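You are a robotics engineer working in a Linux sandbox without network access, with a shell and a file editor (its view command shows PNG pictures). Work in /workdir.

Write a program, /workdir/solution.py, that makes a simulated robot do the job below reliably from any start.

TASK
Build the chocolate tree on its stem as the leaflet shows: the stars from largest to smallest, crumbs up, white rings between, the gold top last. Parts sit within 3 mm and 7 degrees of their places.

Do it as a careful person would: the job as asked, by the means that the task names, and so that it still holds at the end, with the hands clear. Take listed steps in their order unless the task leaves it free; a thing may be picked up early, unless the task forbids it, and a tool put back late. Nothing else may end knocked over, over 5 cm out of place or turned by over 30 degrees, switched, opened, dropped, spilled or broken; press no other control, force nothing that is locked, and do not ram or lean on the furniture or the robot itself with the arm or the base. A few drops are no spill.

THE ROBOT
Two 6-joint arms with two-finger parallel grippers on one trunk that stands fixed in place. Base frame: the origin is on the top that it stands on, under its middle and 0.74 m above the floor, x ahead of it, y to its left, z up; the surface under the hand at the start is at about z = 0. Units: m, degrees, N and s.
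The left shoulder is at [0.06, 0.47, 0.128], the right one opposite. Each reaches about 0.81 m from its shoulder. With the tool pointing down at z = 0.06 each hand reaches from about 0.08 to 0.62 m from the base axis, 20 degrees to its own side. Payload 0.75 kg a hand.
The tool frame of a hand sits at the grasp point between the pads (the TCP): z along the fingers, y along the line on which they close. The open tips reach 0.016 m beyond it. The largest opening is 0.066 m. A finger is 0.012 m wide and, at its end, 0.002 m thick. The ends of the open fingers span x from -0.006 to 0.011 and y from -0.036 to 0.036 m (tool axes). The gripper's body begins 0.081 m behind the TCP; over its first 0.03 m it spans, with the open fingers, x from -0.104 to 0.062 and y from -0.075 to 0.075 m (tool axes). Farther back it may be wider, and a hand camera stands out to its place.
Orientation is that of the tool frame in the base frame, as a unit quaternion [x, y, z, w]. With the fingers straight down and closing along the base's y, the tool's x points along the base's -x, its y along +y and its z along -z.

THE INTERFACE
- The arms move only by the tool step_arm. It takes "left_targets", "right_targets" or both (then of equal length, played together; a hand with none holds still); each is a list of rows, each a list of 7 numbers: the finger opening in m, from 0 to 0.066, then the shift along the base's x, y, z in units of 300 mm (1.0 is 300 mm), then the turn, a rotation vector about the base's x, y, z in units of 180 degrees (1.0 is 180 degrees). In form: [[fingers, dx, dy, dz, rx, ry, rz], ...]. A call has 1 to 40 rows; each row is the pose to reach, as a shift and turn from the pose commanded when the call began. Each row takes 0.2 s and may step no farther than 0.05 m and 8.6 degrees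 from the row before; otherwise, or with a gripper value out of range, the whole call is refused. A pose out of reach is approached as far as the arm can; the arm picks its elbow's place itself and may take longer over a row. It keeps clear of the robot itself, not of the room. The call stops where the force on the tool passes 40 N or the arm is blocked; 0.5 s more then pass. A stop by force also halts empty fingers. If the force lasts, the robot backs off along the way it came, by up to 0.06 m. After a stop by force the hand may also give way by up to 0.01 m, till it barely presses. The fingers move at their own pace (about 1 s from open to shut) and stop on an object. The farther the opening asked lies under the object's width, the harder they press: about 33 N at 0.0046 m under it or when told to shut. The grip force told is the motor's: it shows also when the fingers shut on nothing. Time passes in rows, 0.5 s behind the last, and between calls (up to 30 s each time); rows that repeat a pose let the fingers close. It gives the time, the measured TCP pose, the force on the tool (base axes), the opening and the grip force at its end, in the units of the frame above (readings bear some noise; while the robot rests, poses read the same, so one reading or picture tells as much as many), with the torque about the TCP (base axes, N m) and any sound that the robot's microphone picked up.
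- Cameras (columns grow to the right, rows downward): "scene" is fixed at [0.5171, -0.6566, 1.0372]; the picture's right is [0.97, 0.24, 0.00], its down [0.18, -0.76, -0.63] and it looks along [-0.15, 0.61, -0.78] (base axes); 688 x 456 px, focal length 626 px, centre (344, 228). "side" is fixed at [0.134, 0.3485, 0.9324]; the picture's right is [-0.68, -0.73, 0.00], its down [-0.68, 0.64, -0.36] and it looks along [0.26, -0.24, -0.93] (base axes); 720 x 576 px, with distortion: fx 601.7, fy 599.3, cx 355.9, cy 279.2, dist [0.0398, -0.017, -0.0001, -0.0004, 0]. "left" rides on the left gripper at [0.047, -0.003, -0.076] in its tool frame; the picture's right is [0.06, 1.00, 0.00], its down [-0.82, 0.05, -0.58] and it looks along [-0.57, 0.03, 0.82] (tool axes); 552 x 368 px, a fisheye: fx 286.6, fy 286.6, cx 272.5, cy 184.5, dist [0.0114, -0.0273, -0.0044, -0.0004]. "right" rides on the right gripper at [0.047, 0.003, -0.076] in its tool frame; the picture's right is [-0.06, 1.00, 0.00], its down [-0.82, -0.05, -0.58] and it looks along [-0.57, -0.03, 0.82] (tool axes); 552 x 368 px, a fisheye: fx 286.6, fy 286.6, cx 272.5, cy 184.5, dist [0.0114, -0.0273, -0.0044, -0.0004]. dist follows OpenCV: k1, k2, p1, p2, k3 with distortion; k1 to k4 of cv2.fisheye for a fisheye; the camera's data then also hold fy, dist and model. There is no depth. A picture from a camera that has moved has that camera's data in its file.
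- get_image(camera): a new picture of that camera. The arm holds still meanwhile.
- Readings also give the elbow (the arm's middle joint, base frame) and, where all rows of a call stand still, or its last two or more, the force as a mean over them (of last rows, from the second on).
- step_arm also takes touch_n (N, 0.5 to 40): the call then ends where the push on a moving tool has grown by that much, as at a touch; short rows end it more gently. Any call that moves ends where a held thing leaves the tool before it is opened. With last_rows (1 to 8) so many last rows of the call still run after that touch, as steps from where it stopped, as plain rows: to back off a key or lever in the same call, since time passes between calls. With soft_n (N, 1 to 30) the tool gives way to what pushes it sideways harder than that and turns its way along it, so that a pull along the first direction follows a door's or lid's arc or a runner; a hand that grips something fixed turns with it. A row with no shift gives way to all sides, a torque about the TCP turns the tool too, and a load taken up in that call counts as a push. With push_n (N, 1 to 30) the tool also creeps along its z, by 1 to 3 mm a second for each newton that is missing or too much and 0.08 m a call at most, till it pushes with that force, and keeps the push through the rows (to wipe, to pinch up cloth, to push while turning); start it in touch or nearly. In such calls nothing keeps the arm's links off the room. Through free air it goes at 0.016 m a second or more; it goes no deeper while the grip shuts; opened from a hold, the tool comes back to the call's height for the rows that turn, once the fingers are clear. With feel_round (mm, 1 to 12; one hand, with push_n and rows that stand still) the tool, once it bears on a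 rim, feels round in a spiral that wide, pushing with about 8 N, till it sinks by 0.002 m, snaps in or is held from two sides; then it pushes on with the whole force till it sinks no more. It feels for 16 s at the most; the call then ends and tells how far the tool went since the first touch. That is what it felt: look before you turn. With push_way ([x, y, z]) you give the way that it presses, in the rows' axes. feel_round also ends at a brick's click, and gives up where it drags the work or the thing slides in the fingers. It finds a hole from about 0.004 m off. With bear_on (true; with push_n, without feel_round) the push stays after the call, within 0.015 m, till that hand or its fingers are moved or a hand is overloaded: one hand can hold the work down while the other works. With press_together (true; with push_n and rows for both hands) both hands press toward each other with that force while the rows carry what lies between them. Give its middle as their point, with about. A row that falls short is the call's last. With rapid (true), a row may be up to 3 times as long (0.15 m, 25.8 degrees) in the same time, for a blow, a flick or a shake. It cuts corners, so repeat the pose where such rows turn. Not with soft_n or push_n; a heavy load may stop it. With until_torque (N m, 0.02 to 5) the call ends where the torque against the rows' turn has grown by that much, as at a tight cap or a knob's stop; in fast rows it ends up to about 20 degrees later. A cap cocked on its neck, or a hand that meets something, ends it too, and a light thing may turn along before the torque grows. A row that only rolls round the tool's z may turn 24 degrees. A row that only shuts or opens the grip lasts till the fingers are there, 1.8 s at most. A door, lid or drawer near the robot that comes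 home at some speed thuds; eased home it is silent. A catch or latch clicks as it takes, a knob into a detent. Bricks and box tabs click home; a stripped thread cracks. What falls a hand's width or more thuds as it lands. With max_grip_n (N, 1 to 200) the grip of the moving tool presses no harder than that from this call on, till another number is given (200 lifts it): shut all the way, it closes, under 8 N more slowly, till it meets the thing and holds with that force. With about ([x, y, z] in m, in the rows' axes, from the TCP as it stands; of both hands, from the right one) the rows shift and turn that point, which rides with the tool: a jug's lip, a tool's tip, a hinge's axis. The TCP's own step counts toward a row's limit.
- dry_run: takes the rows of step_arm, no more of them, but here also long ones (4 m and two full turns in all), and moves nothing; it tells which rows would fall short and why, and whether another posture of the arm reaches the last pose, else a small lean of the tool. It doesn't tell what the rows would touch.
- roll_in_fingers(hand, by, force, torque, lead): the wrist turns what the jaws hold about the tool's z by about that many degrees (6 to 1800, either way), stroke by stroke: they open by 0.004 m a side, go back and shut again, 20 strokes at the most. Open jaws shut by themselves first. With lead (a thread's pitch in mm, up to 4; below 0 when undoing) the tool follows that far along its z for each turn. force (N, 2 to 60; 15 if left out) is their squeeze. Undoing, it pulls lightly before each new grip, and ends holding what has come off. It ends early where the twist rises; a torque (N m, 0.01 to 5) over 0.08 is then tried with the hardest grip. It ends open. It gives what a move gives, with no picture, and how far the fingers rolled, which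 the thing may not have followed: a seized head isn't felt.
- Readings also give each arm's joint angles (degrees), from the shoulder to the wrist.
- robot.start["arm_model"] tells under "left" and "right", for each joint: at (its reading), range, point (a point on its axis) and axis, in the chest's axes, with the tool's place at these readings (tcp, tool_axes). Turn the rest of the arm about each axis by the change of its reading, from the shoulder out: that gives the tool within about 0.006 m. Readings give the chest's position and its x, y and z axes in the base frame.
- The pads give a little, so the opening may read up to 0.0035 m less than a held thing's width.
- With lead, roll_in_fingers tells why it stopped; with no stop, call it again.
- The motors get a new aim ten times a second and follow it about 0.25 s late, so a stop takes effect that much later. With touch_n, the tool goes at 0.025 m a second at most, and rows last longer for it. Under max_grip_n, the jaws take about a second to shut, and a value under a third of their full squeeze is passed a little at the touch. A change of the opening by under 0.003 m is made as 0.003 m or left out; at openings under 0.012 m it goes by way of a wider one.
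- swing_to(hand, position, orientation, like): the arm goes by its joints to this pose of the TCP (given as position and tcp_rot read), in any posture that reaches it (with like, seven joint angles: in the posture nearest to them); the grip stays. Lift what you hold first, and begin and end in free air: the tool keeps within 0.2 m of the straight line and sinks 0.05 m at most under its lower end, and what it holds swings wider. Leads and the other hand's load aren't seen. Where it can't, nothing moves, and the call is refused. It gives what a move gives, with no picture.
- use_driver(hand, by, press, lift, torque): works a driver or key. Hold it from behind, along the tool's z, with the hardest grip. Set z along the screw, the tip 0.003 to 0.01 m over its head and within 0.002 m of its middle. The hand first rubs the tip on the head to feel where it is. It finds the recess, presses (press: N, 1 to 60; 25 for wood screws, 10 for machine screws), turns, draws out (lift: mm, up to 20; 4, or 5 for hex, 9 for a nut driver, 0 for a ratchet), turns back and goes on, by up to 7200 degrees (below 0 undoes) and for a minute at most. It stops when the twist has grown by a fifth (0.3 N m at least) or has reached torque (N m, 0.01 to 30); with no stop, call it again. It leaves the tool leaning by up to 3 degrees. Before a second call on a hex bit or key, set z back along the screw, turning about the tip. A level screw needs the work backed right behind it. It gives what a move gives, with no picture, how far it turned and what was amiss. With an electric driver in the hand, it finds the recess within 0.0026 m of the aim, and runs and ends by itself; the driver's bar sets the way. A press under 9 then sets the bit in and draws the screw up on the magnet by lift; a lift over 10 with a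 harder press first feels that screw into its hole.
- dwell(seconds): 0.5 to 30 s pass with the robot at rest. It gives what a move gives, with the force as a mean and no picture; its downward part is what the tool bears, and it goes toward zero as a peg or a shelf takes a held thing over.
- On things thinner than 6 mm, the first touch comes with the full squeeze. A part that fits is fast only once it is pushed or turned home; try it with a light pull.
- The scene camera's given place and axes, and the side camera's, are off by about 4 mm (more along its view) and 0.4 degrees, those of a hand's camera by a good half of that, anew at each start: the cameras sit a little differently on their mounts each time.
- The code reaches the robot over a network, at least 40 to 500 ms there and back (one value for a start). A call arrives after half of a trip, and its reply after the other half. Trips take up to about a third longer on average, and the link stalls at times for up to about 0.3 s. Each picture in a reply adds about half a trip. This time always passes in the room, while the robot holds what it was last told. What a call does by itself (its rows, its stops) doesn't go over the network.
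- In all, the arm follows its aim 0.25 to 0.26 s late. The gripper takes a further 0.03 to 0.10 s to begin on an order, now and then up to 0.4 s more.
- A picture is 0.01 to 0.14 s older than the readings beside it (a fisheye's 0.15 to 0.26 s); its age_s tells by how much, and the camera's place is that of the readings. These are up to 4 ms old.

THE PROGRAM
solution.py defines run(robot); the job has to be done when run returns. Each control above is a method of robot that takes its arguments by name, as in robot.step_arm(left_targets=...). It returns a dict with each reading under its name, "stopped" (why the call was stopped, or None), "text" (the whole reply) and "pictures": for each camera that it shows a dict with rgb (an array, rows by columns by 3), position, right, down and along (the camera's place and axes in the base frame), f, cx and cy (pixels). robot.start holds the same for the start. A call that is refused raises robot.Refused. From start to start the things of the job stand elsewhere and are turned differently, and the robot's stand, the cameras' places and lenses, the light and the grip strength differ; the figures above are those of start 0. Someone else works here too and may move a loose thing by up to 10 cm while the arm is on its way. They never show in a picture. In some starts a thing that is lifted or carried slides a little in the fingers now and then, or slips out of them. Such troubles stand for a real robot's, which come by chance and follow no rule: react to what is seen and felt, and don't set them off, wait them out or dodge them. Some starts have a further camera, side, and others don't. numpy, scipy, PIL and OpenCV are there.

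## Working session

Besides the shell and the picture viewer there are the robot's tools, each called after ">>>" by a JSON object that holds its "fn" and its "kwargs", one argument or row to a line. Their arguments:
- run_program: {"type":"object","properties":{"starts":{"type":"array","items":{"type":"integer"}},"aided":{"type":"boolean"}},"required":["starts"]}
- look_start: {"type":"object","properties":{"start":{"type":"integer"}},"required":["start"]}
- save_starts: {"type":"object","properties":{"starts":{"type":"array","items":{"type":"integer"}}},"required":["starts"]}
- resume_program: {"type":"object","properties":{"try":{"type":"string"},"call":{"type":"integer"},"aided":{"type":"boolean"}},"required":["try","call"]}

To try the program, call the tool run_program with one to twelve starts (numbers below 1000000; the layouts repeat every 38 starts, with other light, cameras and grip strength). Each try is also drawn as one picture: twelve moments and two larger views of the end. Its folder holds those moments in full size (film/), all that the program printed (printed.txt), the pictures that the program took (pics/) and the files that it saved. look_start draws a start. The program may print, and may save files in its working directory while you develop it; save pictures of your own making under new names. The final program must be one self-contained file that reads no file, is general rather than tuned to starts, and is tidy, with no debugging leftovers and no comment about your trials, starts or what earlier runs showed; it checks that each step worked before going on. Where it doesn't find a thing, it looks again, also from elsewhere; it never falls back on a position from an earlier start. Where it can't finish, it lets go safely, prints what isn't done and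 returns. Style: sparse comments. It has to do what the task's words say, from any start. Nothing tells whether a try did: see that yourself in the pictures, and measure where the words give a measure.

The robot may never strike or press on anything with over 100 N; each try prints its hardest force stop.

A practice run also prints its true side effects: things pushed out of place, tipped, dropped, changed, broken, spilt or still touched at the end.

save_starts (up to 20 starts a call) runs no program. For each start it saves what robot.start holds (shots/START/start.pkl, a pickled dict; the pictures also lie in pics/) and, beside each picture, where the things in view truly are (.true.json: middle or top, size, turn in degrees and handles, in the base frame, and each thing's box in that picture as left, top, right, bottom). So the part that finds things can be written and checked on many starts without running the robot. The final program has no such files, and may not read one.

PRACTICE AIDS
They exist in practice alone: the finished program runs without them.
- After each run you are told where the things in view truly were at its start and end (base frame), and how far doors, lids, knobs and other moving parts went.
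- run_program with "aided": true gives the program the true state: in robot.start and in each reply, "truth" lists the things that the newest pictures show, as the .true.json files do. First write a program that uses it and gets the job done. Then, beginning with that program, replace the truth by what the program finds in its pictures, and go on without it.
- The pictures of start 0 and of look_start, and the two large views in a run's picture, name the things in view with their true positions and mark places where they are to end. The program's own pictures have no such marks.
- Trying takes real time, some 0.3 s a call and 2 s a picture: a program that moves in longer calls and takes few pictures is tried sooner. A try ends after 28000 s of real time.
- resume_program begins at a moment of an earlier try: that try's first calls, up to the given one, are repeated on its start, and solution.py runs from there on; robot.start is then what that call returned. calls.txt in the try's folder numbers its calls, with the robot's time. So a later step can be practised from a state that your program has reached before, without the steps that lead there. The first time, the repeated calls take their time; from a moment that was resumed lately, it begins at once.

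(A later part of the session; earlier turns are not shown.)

```bash
cd /workdir; wc -l src/*.py solution.py; cat src/a_geometry.py src/b_vision.py
```

```text
   174 src/a_geometry.py
   163 src/b_vision.py
   179 src/c_find.py
   212 src/d_arm.py
   523 src/e_job.py
   106 src/z_debug.py
  1357 solution.py
  2714 total
"""Builds the chocolate tree: each part is found, gripped and threaded under the eye of a hand camera."""
from dataclasses import dataclass
from itertools import product

import cv2
import numpy as np
from scipy.ndimage import gaussian_filter1d
from scipy.optimize import least_squares
from scipy.spatial.transform import Rotation

MM = 0.001
DEG = np.pi / 180
inv = np.linalg.inv
norm = np.linalg.norm


# ---------------------------------------------------------------- geometry

def pose(position=(0, 0, 0), rotation=np.eye(3)):
    T = np.eye(4)
    T[:3, :3], T[:3, 3] = rotation, position
    return T


def shift(x=0.0, y=0.0, z=0.0):
    return pose((x, y, z))


def twist(x):
    return pose(x[:3], cv2.Rodrigues(np.array(x[3:], float))[0])


def turn(x=0.0, y=0.0, z=0.0):
    return twist((0, 0, 0, x, y, z))


def flat(x, y, yaw, z=0.0):
    return shift(x, y, z) @ turn(z=yaw)


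def rotvec(T):
    return Rotation.from_matrix(T[:3, :3]).as_rotvec()


def gap(a, b):
    """The shift and the turn, in base axes, that take pose a to pose b."""
    return np.r_[b[:3, 3] - a[:3, 3], rotvec(b @ inv(a))]


def apply(T, points):
    return points @ T[:3, :3].T + T[:3, 3]


def wrap(angle, period=2 * np.pi):
    return (angle + period / 2) % period - period / 2


def yaw_of(T):
    return np.arctan2(-T[0, 1], T[1, 1])


def lean_of(T):
    return np.arccos(np.clip(T[2, 2], -1, 1))


def apart(a, b):
    return norm(a[:2, 3] - b[:2, 3])


def spread(x, y, z, rx, ry, rz):
    """Standard deviations of a pose, given in millimetres and degrees."""
    return np.array([x * MM, y * MM, z * MM, rx * DEG, ry * DEG, rz * DEG])


# ---------------------------------------------------------------- the things, as convex pieces

TABLE, CHOCOLATE, RED, WHITE, GOLD, BLACK = range(6)
FINGERTIP = np.array([.0037, 0, .017])
STEM_TIP = .146
DOME_TOP = .030


def lathe(profile, sides=36):
    a = np.linspace(0, 2 * np.pi, sides, endpoint=False)
    return np.vstack([np.c_[r * np.cos(a), r * np.sin(a), np.full(sides, z)] for r, z in profile])


def prism(outline, low, high):
    return np.array([(x, y, z) for z in (low, high) for x, y in outline])


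def moved(T, pieces):
    return [(colour, apply(T, corners)) for colour, corners in pieces]


@dataclass(eq=False)
class Grip:
    pinch: tuple    # where the fingertips go, in the part's frame
    width: float    # of the part there
    opening: float
    tilts: tuple    # of the hand, best first
    cost: float = 0.0


@dataclass(eq=False)
class Kind:
    name: str
    pieces: list
    radius: float
    height: float
    period: float = 0.0     # it looks the same after this turn; 0 if round
    grips: tuple = ()


def star(name, radius, *grips):
    shoulder = radius - .009
    bar = prism([(radius, 0), (shoulder, .008), (-shoulder, .008),
                 (-radius, 0), (-shoulder, -.008), (shoulder, -.008)], 0, .010)
    pieces = [(CHOCOLATE, apply(turn(z=k * 60 * DEG), bar)) for k in range(3)]
    return Kind(name + ' star', pieces, radius, .0108, 60 * DEG, grips)


def by_arm(distance, *tilts):
    return Grip((-distance, 0, .002), .016, .028, tilts)


def by_notches(width=.052, cost=0.0):
    return Grip((0, 0, .002), width, min(.066, width + .019), (-8, 0, 8, 16), cost)


def gold_top():
    point = np.array([(x, y, z) for y in (-.0044, .0044)
                      for x, z in ((0, 0), (.006, .0083), (0, .0206), (-.006, .0083))])
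    pieces = [(GOLD, lathe([(.011, 0), (.011, .015), (.0045, .022)]))]
    pieces += [(GOLD, apply(shift(z=.030) @ turn(y=k * 72 * DEG), point)) for k in range(5)]
    return Kind('gold top', pieces, .020, .051, 180 * DEG, (Grip((0, 0, .025), .009, .030, (-8, 0, 8, 16)),))


def stem(low, high=STEM_TIP):
    heights = [z for z in (low, .140, high) if low <= z <= high]
    profile = [(np.interp(z, (.140, STEM_TIP), (.005, .002)), z) for z in heights]
    return [(CHOCOLATE, lathe(profile, 20))] if high > low + .002 else []


def fingers(opening, length=1.0):
    """The fingers in the tool frame, from their tips back; the root covers all that lies behind it."""
    tip = np.array([(8.5, 0, 17), (8.5, 3, 17), (-1.1, 0, 17), (-1.1, 3, 17)])
    root = np.array([(24.5, 7.4, -60), (24.5, 33.8, -60), (-28.6, 7.4, -60), (-28.6, 90, -60)])
    wedge = np.vstack([tip, tip + (root - tip) * length]) * MM + (0, opening / 2, 0)
    return [(BLACK, wedge), (BLACK, wedge * (1, -1, 1))]


STAND = Kind('stem', [(RED, prism([(.065, .065), (-.065, .065), (-.065, -.065), (.065, -.065)], .001, .010)),
                      (CHOCOLATE, lathe([(.034, .010), (.034, .0155), (.025, .0290)]))], .092, .010, 90 * DEG)

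# The leaflet is known by its two red prints; its frame is at the middle of its foot.
LEAFLET_SLOPE = 63 * DEG
LEAFLET = Kind('leaflet', moved(turn(y=-LEAFLET_SLOPE), [
    (RED, prism([(.0185, -.155), (.0875, -.155), (.0875, -.0865), (.0185, -.0865)], 0, .0001)),
    (RED, prism([(.035, .076), (.0185, .036), (.041, .0075), (.054, .045)], 0, .0001))]), .21, .265)

LARGEST = star('largest', .058, by_arm(.042, 13, 20), by_notches(cost=2))
LARGE = star('large', .050, by_arm(.037, 11, 20), by_notches(cost=2))
MEDIUM = star('medium', .042, by_arm(.032, 4, 12, 20), by_notches(cost=1))
SMALL = star('small', .034, by_notches())
SMALLEST = star('smallest', .027, by_notches(.043))
STARS = (LARGEST, LARGE, MEDIUM, SMALL, SMALLEST)
RING = Kind('white ring', [(WHITE, lathe([(.014, 0), (.014, .012)]))], .014, .012,
            grips=(Grip((0, 0, .0035), .028, .042, (-6, 0, 8, 16, 26)),))
TOP = gold_top()

# The leaflet's order, each part with its turn against the plate's left-right axis.
ORDER = [(LARGEST, 0), (RING, 0), (LARGE, 30), (RING, 0), (MEDIUM, 0),
         (RING, 0), (SMALL, 30), (RING, 0), (SMALLEST, 0), (TOP, 0)]


# ---------------------------------------------------------------- pictures

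SHADES = np.array([(1, 1, 1), (.10, .06, .06), (.50, .05, .06), (1.0, .95, .65), (.55, .30, .03), (.04, .04, .04)])


def yellowness(rgb):
    return rgb @ (1, .6, -1.6) / (rgb[..., 0] + .03)


def contrast(inner, outer, fine):
    """Weights on linear RGB and on yellowness that rise by about one from the outer colour to the inner."""
    pair = {inner, outer}
    step = np.r_[SHADES[inner] - SHADES[outer], yellowness(SHADES[inner]) - yellowness(SHADES[outer])]
    weights = step * (1, 1, 1, 0)
    if pair == {WHITE, TABLE} and fine:
        weights = np.array([1, .6, -1.6, 0])
    elif pair in ({WHITE, TABLE}, {GOLD, TABLE}):
        weights = np.array([0, 0, 0, 1])
    elif pair == {RED, TABLE}:
        weights = np.array([.4, -1, -.3, 0])
    elif pair == {CHOCOLATE, RED}:
        weights = np.array([1, -.5, -.5, 0])
    return weights / (weights @ step)


CONTRAST = {fine: np.array([[contrast(a, b, fine) if a != b else np.zeros(4) for b in range(6)] for a in range(6)])
            for fine in (False, True)}


@dataclass
class Fit:
    pose: np.ndarray
    score: float    # share of the expected outline that was found
    points: int


class View:
    """A fisheye picture, balanced to the table's white, and the pose it was taken from."""

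    def __init__(self, picture, tool, mount, opening):
        self.focal = np.array([picture['f'], picture.get('fy', picture['f'])])
        self.centre = np.array([picture['cx'], picture['cy']])
        self.dist = picture['dist']
        rgb = np.asarray(picture['rgb'], np.float32)
        blue = rgb[..., 2]
        low, high = np.percentile(blue, (75, 95))
        self.rgb = rgb / rgb[(blue >= low) & (blue <= high)].mean(0)
        self.linear = self.rgb ** 2.2
        rows, cols = np.indices(blue.shape)
        self.rim = np.hypot(cols - self.centre[0], rows - self.centre[1]) > 275
        self.rim[:2] = self.rim[-2:] = self.rim[:, :2] = self.rim[:, -2:] = True
        self.mount, self.opening = mount, opening
        self.stand_at(tool)

    def stand_at(self, tool):
        self.tool = tool
        self.eye = (tool @ self.mount)[:3, 3]
        self.to_camera = inv(tool @ self.mount)
        self.blocked = self.rim.astype(np.uint8)
        for _, corners in moved(tool, fingers(self.opening)):
            self.paint(self.blocked, self.outline(corners)[1], 1)

    def project(self, points):
        p = apply(self.to_camera, points)
        r = np.hypot(p[..., 0], p[..., 1]) + 1e-12
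        angle = np.arctan2(r, p[..., 2])
        bent = angle * np.polyval([*self.dist[3::-1], 1], angle ** 2)
        return p[..., :2] * (bent / r)[..., None] * self.focal + self.centre

    def outline(self, corners, step=2.5):
        """Points along a convex piece's outline: in space, in the picture, and their outward normals."""
        rays = corners - self.eye
        ahead = (rays / norm(rays, axis=1)[:, None]).mean(0)
        across = np.cross(self.to_camera[1, :3], ahead)
        plane = np.c_[rays @ across, rays @ np.cross(ahead, across)] / np.maximum(rays @ ahead, 1e-4)[:, None]
        order = cv2.convexHull(plane.astype(np.float32), returnPoints=False)[:, 0]
        hull = corners[np.r_[order, order[0]]]
        length = np.r_[0, np.cumsum(norm(np.diff(self.project(hull), axis=0), axis=1))]
        count = max(12, int(length[-1] / step))
        t = np.interp((np.arange(count) + .5) * length[-1] / count, length, np.arange(len(hull)))
        i = t.astype(int)
        side = hull[i + 1] - hull[i]
        points = hull[i] + side * (t - i)[:, None]
        pixels = self.project(points)
        along = self.project(points + side * 1e-3) - pixels
        return points, pixels, np.c_[along[:, 1], -along[:, 0]] / (norm(along, axis=1)[:, None] + 1e-12)

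    @staticmethod
    def paint(image, pixels, value):
        cv2.fillPoly(image, [np.round(pixels * 16).astype(np.int32)], int(value), shift=4)

    @staticmethod
    def at(image, pixels):
        i = np.clip(np.round(pixels).astype(int), 0, (image.shape[1] - 1, image.shape[0] - 1))
        return image[i[..., 1], i[..., 0]]

    def expected_edges(self, pieces, others, fine=True):
        """The parts of the pieces' outline that show against another colour."""
        scene = pieces + others
        outlines = [self.outline(corners) for _, corners in scene]
        order = np.argsort([corners[:, 2].mean() for _, corners in scene])
        layers = np.zeros(self.rim.shape, np.uint8)
        for layer, k in enumerate(order, 1):
            self.paint(layers, outlines[k][1], layer)
        layers[self.blocked > 0] = len(scene) + 1
        colours = np.array([TABLE, *(scene[k][0] for k in order), BLACK])
        found = []
        for layer, k in enumerate(order, 1):
            if k < len(pieces):
                points, pixels, normals = outlines[k]
                inner, near, far = (self.at(layers, pixels + d * normals) for d in (-2, 1.5, 4))
                keep = ((near < layer) & (far < layer) & (colours[near] == colours[far])
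                        & (colours[near] != scene[k][0]) & (colours[inner] == scene[k][0]))
                weights = CONTRAST[fine][scene[k][0], colours[near[keep]]]
                found.append((points[keep], pixels[keep], normals[keep], weights))
        return [np.concatenate(column) for column in zip(*found)]

    def find_edges(self, pixels, normals, weights, reach):
        """How far out along each normal the edge lies, and how strong it is."""
        t = np.arange(-reach - 2.5, reach + 2.6, .5)
        line = pixels[:, None] + normals[:, None] * t[:, None]
        sideways = (normals[:, ::-1] * (-1, 1))[:, None]
        colours = sum(cv2.remap(self.linear, np.float32(line + k * sideways), None, cv2.INTER_LINEAR,
                                borderMode=cv2.BORDER_REPLICATE) for k in (-1, 0, 1)) / 3

        def fall(values):
            """Sharp steps count; a shadow's soft edge does not."""
            sharp, soft = (gaussian_filter1d(values, blur, axis=1, order=1, mode='nearest') for blur in (1.6, 6))
            return 3 * (soft - sharp)

        brightness = np.maximum(gaussian_filter1d(colours[..., 0], 8, axis=1), .15)
        slope = fall(np.einsum('ijk,ik->ij', colours, weights[:, :3])) / brightness
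        slope += fall(yellowness(colours) * weights[:, 3:])
        slope[self.at(self.blocked, line) > 0] = 0
        slope, t = slope[:, 4:-4], t[4:-4]
        peak = 1 + np.argmax((slope * np.exp(-.3 * (t / reach) ** 2))[:, 1:-1], axis=1)
        before, top, after = (slope[np.arange(len(peak)), peak + k] for k in (-1, 0, 1))
        return t[peak] + np.clip(.25 * (before - after) / np.minimum(before - 2 * top + after, -1e-9), -.5, .5), top

    def fit(self, pieces, guess, sigma, reach=8.0, others=()):
        """Moves the pieces from the guessed pose, as far as sigma allows, till their outline lies on the picture's."""
        x = np.zeros(6)
        reaches = [*np.geomspace(reach, 2.5, 2 + int(np.log(reach / 2.5) / .35)), 2.5]
        for reach in reaches:
            T = guess @ twist(x)
            points, pixels, normals, weights = self.expected_edges(moved(T, pieces), list(others), reach < 3)
            if len(points) < 8:
                return Fit(guess, 0.0, 0)
            offsets, strength = self.find_edges(pixels, normals, weights, reach)
            edges, points = pixels + normals * offsets[:, None], apply(inv(T), points)

            def misses(x):
                return ((self.project(apply(guess @ twist(x), points)) - edges) * normals).sum(1)

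            slopes = np.column_stack([(misses(x + 1e-6 * e) - misses(x)) / 1e-6 for e in np.eye(6)])
            for _ in range(3):
                miss = misses(x)
                trust = np.clip(strength / .15, 0, 1) / (1 + (miss / max(.7, reach / 4)) ** 2)
                x = x - np.linalg.solve(slopes.T @ (slopes * trust[:, None]) + np.diag(sigma ** -2.0),
                                        slopes.T @ (trust * miss) + x / sigma ** 2)
        return Fit(guess @ twist(x), float(np.mean((abs(misses(x)) < 1) & (strength > .06))), len(points))
```

```bash
cd /workdir; cat src/c_find.py src/d_arm.py
```

```text
    def true_mount(self):
        """The camera's pose in the tool frame, told by where the fingertips show."""
        self.blocked = self.rim.astype(np.uint8)
        tool, whole = self.tool, moved(self.tool, fingers(self.opening))
        for reach in (14, 5):
            tool = self.fit(fingers(self.opening, .45), tool, spread(3, 3, 3, .2, .2, .2), reach, whole).pose
            whole = moved(tool, fingers(self.opening))
        self.stand_at(self.tool)
        return inv(tool) @ self.tool @ self.mount


# ---------------------------------------------------------------- finding things

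@dataclass(eq=False)
class Thing:
    kind: Kind
    pose: np.ndarray
    score: float = 1.0


class Overhead:
    """A view redrawn as a map of the table."""
    CELL = .002

    def __init__(self, view, middle, half):
        self.view = view
        ticks = np.arange(-half, half, self.CELL)
        x, y = np.meshgrid(middle[0] + ticks, middle[1] + ticks)
        self.points = np.dstack([x, y, np.full_like(x, .008)])
        pixels = np.float32(view.project(self.points))
        rays = self.points - view.eye
        self.valid = (view.at(view.blocked, pixels) == 0) & (norm(rays[..., :2], axis=2) < -1.5 * rays[..., 2])
        self.valid = np.float32(cv2.erode(np.uint8(self.valid), np.ones((3, 3))))
        r, g, b = cv2.split(cv2.remap(cv2.GaussianBlur(view.rgb, (0, 0), .6), pixels, None, cv2.INTER_LINEAR) + .02)
        self.light = np.log(r)
        self.red = (r > 1.9 * g) & (r > .3) & (self.valid > 0)
        self.gold = (g > 1.7 * b) & (r > .3) & (r > g) & (r < 1.8 * g) & (self.valid > 0)
        self.cream = np.clip(np.log((r + g) / 2 / b), -.1, .3) * (r < 1.3 * g)

    def disc(self, radius, size):
        n = int(size / self.CELL)
        return np.float32(np.hypot(*np.mgrid[-n:n + 1, -n:n + 1]) * self.CELL <= radius)

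    def likeness(self, image, shapes, window):
        """For each shape, its correlation with the image at each place, and the contrast it finds there."""
        def total(values, mask):
            return cv2.filter2D(values * self.valid, -1, mask, borderType=cv2.BORDER_CONSTANT)

        count = np.maximum(total(np.float32(1), window), 1)
        mean = total(image, window) / count
        scatter = np.sqrt(np.maximum(total(image ** 2, window) / count - mean ** 2, 1e-5))
        seen = count > .7 * window.sum()
        for shape in shapes:
            share = np.clip(total(np.float32(1), shape) / count, .05, .95)
            step = seen * (total(image, shape) / count - mean * share) / (share * (1 - share))
            yield step * np.sqrt(share * (1 - share)) / scatter, step

    def peaks(self, score, least):
        rows, cols = np.nonzero((score == cv2.dilate(score, np.ones((13, 13)))) & (score > least))
        return sorted(zip(rows, cols), key=lambda cell: -score[cell])[:8]

    def blobs(self, mask, bridge, least, most):
        mask = cv2.morphologyEx(np.uint8(mask), cv2.MORPH_OPEN, np.ones((2, 2)))
        count, labels = cv2.connectedComponents(cv2.dilate(mask, np.uint8(self.disc(bridge / 2, bridge / 2))))
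        found = (self.points[labels * mask == k][:, :2] for k in range(1, count))
        return [points for points in found if least < len(points) * self.CELL ** 2 < most]

    def star_guesses(self, kind):
        window = self.disc(kind.radius + .005, kind.radius + .005)
        yaws, shapes = np.arange(0, 60, 7.5) * DEG, []
        for yaw in yaws:
            shapes.append(np.zeros_like(window))
            for _, corners in moved(turn(z=yaw), kind.pieces):
                View.paint(shapes[-1], corners[:6, :2] * .95 / self.CELL + len(window) // 2, 1)
        scores = np.array([np.where(step > .25, like, 0) for like, step in self.likeness(-self.light, shapes, window)])
        return [[flat(*self.points[cell][:2], yaws[scores[:, cell[0], cell[1]].argmax()])]
                for cell in self.peaks(scores.max(0), .62)]

    def ring_guesses(self):
        hole, body, window = (self.disc(radius, .021) for radius in (.005, .014, .021))
        (like, step), = self.likeness(self.cream, [body - hole], window - hole)
        (_, depth), = self.likeness(-self.light, [hole], self.disc(.011, .021))
        score = np.where((step > .04) & (cv2.dilate(depth, np.ones((3, 3))) > .1), like, 0)
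        return [[flat(*self.points[cell][:2], 0)] for cell in self.peaks(score, .5)]

    def raised(self, blob, height):
        """Where a blob's middle is if it lies at this height."""
        eye = self.view.eye
        return eye[:2] + (blob.mean(0) - eye[:2]) * (eye[2] - height) / (eye[2] - .008)

    def top_guesses(self):
        return [[flat(*self.raised(blob, .024), yaw * DEG) for yaw in range(0, 180, 30)]
                for blob in self.blobs(self.gold, .008, .0003, .004)]

    def leaflet_guesses(self):
        square = LEAFLET.pieces[0][1].mean(0)
        return [[flat(*self.raised(blob, square[2]), yaw * DEG) @ shift(*-square[:2]) for yaw in (-15, 0, 15)]
                for blob in self.blobs(self.red, .012, .0006, .008)]

    def stand_guesses(self):
        boxes = [cv2.minAreaRect(np.float32(blob)) for blob in self.blobs(self.red, .024, .002, .025)]
        return [[flat(*middle, angle * DEG)] for middle, sides, angle in boxes if .09 < min(sides) and max(sides) < .18]

    def guesses(self, kind):
        """For each place where the kind seems to be, some poses to begin a fit with."""
        if kind in STARS:
            return self.star_guesses(kind)
        return {RING: self.ring_guesses, TOP: self.top_guesses, STAND: self.stand_guesses,
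                LEAFLET: self.leaflet_guesses}[kind]()


def find_parts(view, kinds, near=None, within=.45):
    """The loose parts of these kinds that the view shows on the table."""
    overhead = Overhead(view, view.eye if near is None else near[:3, 3], within + .06 * (near is not None))
    found = []
    for kind in kinds:
        for guesses in overhead.guesses(kind):
            if near is not None and apart(guesses[0], near) > within:
                continue
            reach = 3 + view.focal[0] * .005 / norm(guesses[0][:3, 3] - view.eye)
            fits = [view.fit(kind.pieces, guess, spread(6, 6, 3, .4, .4, 12 if kind.period else .01), reach)
                    for guess in guesses]
            best = max(fits, key=lambda fit: fit.score)
            if best.score > .6 and best.points > 14 and abs(best.pose[2, 3]) < .015:
                found.append(Thing(kind, best.pose, best.score))
    found.sort(key=lambda thing: -thing.score)
    return [thing for k, thing in enumerate(found) if all(apart(thing.pose, other.pose) > .02 for other in found[:k])]


def find_leaflet(views):
    fits = []
    for view in views:
        for guesses in Overhead(view, view.eye, .45).guesses(LEAFLET):
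            fits += [view.fit(LEAFLET.pieces, guess, spread(20, 20, 2, .4, .4, 12), 14) for guess in guesses]
    fits = [fit for fit in fits if fit.score > .65 and fit.points > 40]
    return max(fits, key=lambda fit: fit.points * (fit.score - .5)).pose if fits else None


class Tree:
    """The stem on its plate with the parts that are on it. Its x axis runs from right to left."""

    def __init__(self):
        self.pose = None
        self.stack = []     # things, posed in the tree's frame

    def height(self):
        return DOME_TOP + sum(thing.kind.height for thing in self.stack)

    def seat(self):
        return flat(0, 0, ORDER[len(self.stack)][1] * DEG, self.height())

    def askew(self, limit):
        """The parts that are turned out of their places by more than the limit, each with its error."""
        errors = [(part, wrap(yaw_of(part.pose) - angle * DEG, kind.period))
                  for part, (kind, angle) in zip(self.stack, ORDER) if kind.period]
        return [(part, error) for part, error in errors if abs(error) > limit]

    def pieces(self, around=None, stack=None):
        """Its shape; a part around the stem, posed in the tree's frame, hides a stretch of that."""
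        stack = self.stack if stack is None else stack
        pieces = STAND.pieces + [piece for part in stack for piece in moved(part.pose, part.kind.pieces)]
        top = max((part.pose[2, 3] + part.kind.height for part in stack), default=DOME_TOP)
        if around is None:
            return pieces + stem(top)
        low = around.pose[2, 3]
        return pieces + stem(top, min(low, STEM_TIP)) + stem(low + around.kind.height)

    def find(self, view, others=()):
        """Its pose wherever the view shows it, or None."""
        former = 90 * DEG if self.pose is None else yaw_of(self.pose)
        fits = []
        for guess, in Overhead(view, view.eye, .45).guesses(STAND):
            fit = Fit(flat(*guess[:2, 3], former + wrap(yaw_of(guess) - former, STAND.period)), 0, 0)
            for reach in (20, 8):
                fit = view.fit(self.pieces(), fit.pose, spread(20, 20, 20, 4, 4, 8), reach, others)
            if fit.score > .7 and fit.points > 100 and lean_of(fit.pose) < 10 * DEG and abs(fit.pose[2, 3]) < .05:
                fits.append(fit)
        return max(fits, key=lambda fit: fit.score).pose if fits else None


# ---------------------------------------------------------------- the arms

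JOINTS = [0, 1, 3, 4, 5, 6]
PLAY = np.array([1.0, 3.0, 1.6, 1.6, 1.6, 1.6]) * DEG
OPEN = .066
CRUISE = .200   # fingertips' height on the way from place to place


class Trouble(Exception):
    """A step did not go as it should."""


def hand(position, heading, tilt):
    """The tool's pose with its fingertips at this position; the camera looks along the heading."""
    return shift(*position) @ turn(z=heading) @ turn(y=np.pi - tilt) @ shift(*-FINGERTIP)


def gripper_points(opening):
    """Points on the underside of the gripper, in the tool frame."""
    def grid(xs, ys, zs):
        return np.array(np.meshgrid(xs, ys, zs)).reshape(3, -1).T

    points = [grid(np.linspace(-.025, .025, 3), np.linspace(-.075, .075, 11), [-.081, -.11]),
              grid(np.linspace(-.104, -.06, 4), np.linspace(-.03, .03, 5), [-.10, -.14]),
              grid([.04, .062], [-.018, 0, .018], [-.07, -.10])]
    points += [corners[np.abs(corners[:, 1]) < opening / 2 + .035] for _, corners in fingers(opening, .15)]
    return np.vstack(points + [grid([-.029, 0, .025], [-opening / 2 - .025, opening / 2 + .025], [-.05])])


class Arm:
    """One arm with its camera. Its poses are true ones: the readings with the joints' offsets allowed for."""

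    def __init__(self, robot, name):
        self.robot, self.name = robot, name
        model, chest = robot.start['arm_model'][name], np.array(robot.start['chest position'])
        self.axes, self.pivots = np.array(model['axis'])[JOINTS], np.array(model['point'])[JOINTS] + chest
        self.zero, self.limits = np.radians(model['at'])[JOINTS], np.radians(model['range'])[JOINTS]
        self.tool_at_zero = pose(model['tcp'] + chest, Rotation.from_matrix(np.transpose(model['tool_axes'])).as_matrix())
        self.side = np.sign(self.pivots[0, 1])
        self.heading = -50 * DEG * self.side
        self.offsets = np.zeros(6)
        self.jaws = OPEN
        self.held = None    # a thing, posed in the tool frame
        self.grip = None
        self.take(robot.start)
        picture = robot.start['pictures'][name]
        axes = Rotation.from_matrix(np.column_stack([picture[key] for key in ('right', 'down', 'along')]))
        self.mount = inv(self.reading) @ pose(picture['position'], axes.as_matrix())

    def take(self, reply):
        rotation = Rotation.from_quat(reply[self.name + '_tcp_rot']).as_matrix()
        self.reading = pose(reply[self.name + '_position'], rotation)
        self.opening = reply[self.name + '_gripper_width']
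        self.joints = np.radians(reply[self.name + '_joint angles'])[JOINTS]
        self.joints = self.solve(self.reading, self.joints)

    @property
    def tool(self):
        return self.chain(self.joints + self.offsets)[0]

    def chain(self, joints):
        """The tool's pose and its Jacobian."""
        T, axes, pivots = np.eye(4), [], []
        for axis, pivot, angle in zip(self.axes, self.pivots, joints - self.zero):
            axes.append(T[:3, :3] @ axis)
            pivots.append(apply(T, pivot))
            link = turn(*axis * angle)
            link[:3, 3] = pivot - link[:3, :3] @ pivot
            T = T @ link
        T = T @ self.tool_at_zero
        return T, np.c_[np.cross(axes, T[:3, 3] - pivots), axes].T

    def bearing(self, T):
        return np.arctan2(*(T[:3, 3] - self.pivots[0])[1::-1])

    def solve(self, T, joints=None):
        """Joint angles that bring the tool as near to T as they can."""
        if joints is None:
            swing = self.bearing(T) - self.bearing(self.tool_at_zero)
            roll = self.heading_of(T) - self.heading_of(self.tool_at_zero) - swing
            joints = self.zero + (swing * self.axes[0, 2], 0, 0, 0, 0, roll * self.axes[5, 2])
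        for _ in range(25):
            reached, jacobian = self.chain(joints)
            step = np.linalg.solve(jacobian.T @ jacobian + 1e-5 * np.eye(6), jacobian.T @ gap(reached, T))
            joints = np.clip(joints + step / max(1, abs(step).max() / .4), *self.limits.T)
            if abs(step).max() < 1e-4:
                break
        return joints

    def heading_of(self, T):
        return self.heading + wrap(yaw_of(T) - self.heading)

    def strain(self, T):
        """How awkward the pose is for this arm; infinite if it is out of reach."""
        joints = self.solve(T)
        room = np.minimum(joints - self.offsets - self.limits[:, 0], self.limits[:, 1] - joints + self.offsets)
        if norm(gap(self.chain(joints)[0], T)) > .002 or room.min() < 4 * DEG or joints[2] < 12 * DEG:
            return np.inf
        _, _, elbow, _, pitch, roll = joints / DEG
        return (roll / 90) ** 2 + (max(0, 45 - elbow) / 15) ** 2 + (max(0, 35 - pitch) / 10) ** 2

    def way(self, a, b, pace):
        """Poses from a to b, easing in and out; the wrist turns the way that keeps it in range."""
        start, swing = self.heading_of(a), self.heading_of(b) - self.heading_of(a)
        lean = rotvec(turn(z=-start - swing) @ b @ inv(turn(z=-start) @ a))
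        count = int(max(norm(b[:3, 3] - a[:3, 3]) / pace, (abs(swing) + norm(lean)) / (5 * DEG))) + 2
        return [pose(a[:3, 3] + t * (b - a)[:3, 3], (turn(z=start + t * swing) @ turn(*t * lean) @ turn(z=-start) @ a)[:3, :3])
                for t in .5 - .5 * np.cos(np.pi * np.arange(1, count + 1) / count)]

    def play_rows(self, rows):
        try:
            reply = self.robot.step_arm(**{self.name + '_targets': np.array(rows, float).tolist()})
        except self.robot.Refused as refusal:
            raise Trouble(f'the {self.name} arm refused a move: {refusal}')
        self.take(reply)
        if reply['stopped']:
            raise Trouble(f'the {self.name} arm stopped: {reply["stopped"]}')

    def follow(self, waypoints, pace):
        """Goes through the given joint readings, in straight lines."""
        path = [self.reading]
        for joints in waypoints:
            path += self.way(path[-1], self.chain(joints)[0], pace)
        path.append(path[-1])
        for k in range(0, len(path) - 1, 30):
            self.play_rows([[self.jaws, *gap(path[k], T) / np.repeat((.3, np.pi), 3)] for T in path[k + 1:k + 31]])

    def move(self, *goals, pace=.028):
        self.follow([self.solve(T) - self.offsets for T in goals], pace)

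    def settle(self, T, tries=1):
        """Comes to T with every joint turning as it does on the way down, so that its play is taken up."""
        joints = self.solve(T) - self.offsets
        down = np.linalg.solve(self.chain(joints)[1], (0, 0, -.010, 0, 0, 0))
        down[:3] = abs(down[:3])
        run_up = np.where(down > -.03 * DEG, 1, -1) * np.maximum(abs(down), PLAY)
        for _ in range(tries):
            self.follow([joints - run_up, joints], .008)
            off = gap(self.tool, T)
            if norm(off[:2]) < .001 and abs(off[2]) < .0025:
                break

    def sink(self, point, goal, within):
        """Lowers a point that rides with the tool to the goal in short steps. False if something holds it up."""
        owed = 0.0
        for _ in range(12):
            before = apply(self.tool, point)
            step = goal - before
            if step[2] > -within or owed > .016:
                break
            step[2] = max(-.015, step[2] * (.8 if step[2] < -.003 else 1))
            self.move(shift(*step) @ self.tool, pace=.006)
            owed += apply(self.tool, point)[2] - before[2] - step[2]
        return apply(self.tool, point)[2] < goal[2] + within + .002

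    def within_reach(self, T):
        """T, drawn in toward the shoulder if the arm would be near straight."""
        wrist = apply(T, apply(inv(self.tool_at_zero), self.pivots[4])) - self.pivots[1]
        longest = .975 * (norm(self.pivots[2] - self.pivots[1]) + norm(self.pivots[4] - self.pivots[2]))
        most = np.sqrt(max(longest ** 2 - wrist[2] ** 2, 0))
        return shift(*wrist[:2] * min(0, most / norm(wrist[:2]) - 1)) @ T

    def lifted(self, T, height):
        """The pose above T with the fingertips at least this high."""
        rise = height - apply(T, FINGERTIP)[2]
        return self.within_reach(shift(z=rise) @ T) if rise > 0 else T

    def set_jaws(self, opening):
        self.jaws = opening
        self.play_rows([[opening, 0, 0, 0, 0, 0, 0]] * 2)

    def holds(self):
        return self.held is not None and .6 * self.grip.width < self.opening < self.grip.width + .005

    def let_go(self):
        self.set_jaws(min(OPEN, self.grip.opening + .002))
        self.held = None

    def look(self):
        picture = self.robot.get_image(camera=self.name)['pictures'][self.name]
        view = View(picture, self.tool, self.mount, self.opening)
        view.joints = self.joints
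        return view

    def load(self, view):
        return moved(view.tool @ self.held.pose, self.held.kind.pieces) if self.held else []

    def watching(self, point, heading, tilt, height):
        """The pose, with the fingertips at this height, that shows the point clear of the fingers."""
        T = hand((0, 0, height), heading, tilt * DEG)
        eye, ray = (T @ self.mount)[:3, 3], T[:3, :3] @ (-.34, 0, .94)
        return shift(*(point - eye - ray * (point[2] - eye[2]) / ray[2])) @ T


def calibrate(sightings):
    """Finds the joints' offsets from sightings (arm, view, the tree's pose in it) and returns the tree's pose."""
    arms = list(dict.fromkeys(arm for arm, _, _ in sightings))
    seen = [(arms.index(arm), view.joints, inv(view.tool) @ T) for arm, view, T in sightings]

    def misses(x):
        offsets = x[3:].reshape(-1, 6)
        gaps = [gap(arms[k].chain(joints + offsets[k])[0], flat(*x[:3]) @ inv(T)) for k, joints, T in seen]
        return np.r_[(gaps / spread(2, 2, 2, .4, .4, .5)).ravel(), (offsets / DEG / (2, 2, 2, 5, 5, 5)).ravel()]

    first = np.median([(*T[:2, 3], yaw_of(T)) for _, _, T in sightings], axis=0)
    x = least_squares(misses, np.r_[first, np.zeros(6 * len(arms))], loss='soft_l1', x_scale=.01).x
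    x = least_squares(misses, x, loss='cauchy', f_scale=2, x_scale=.01).x
    for arm, offsets in zip(arms, x[3:].reshape(-1, 6)):
        arm.offsets = offsets
    return flat(*x[:3])
```

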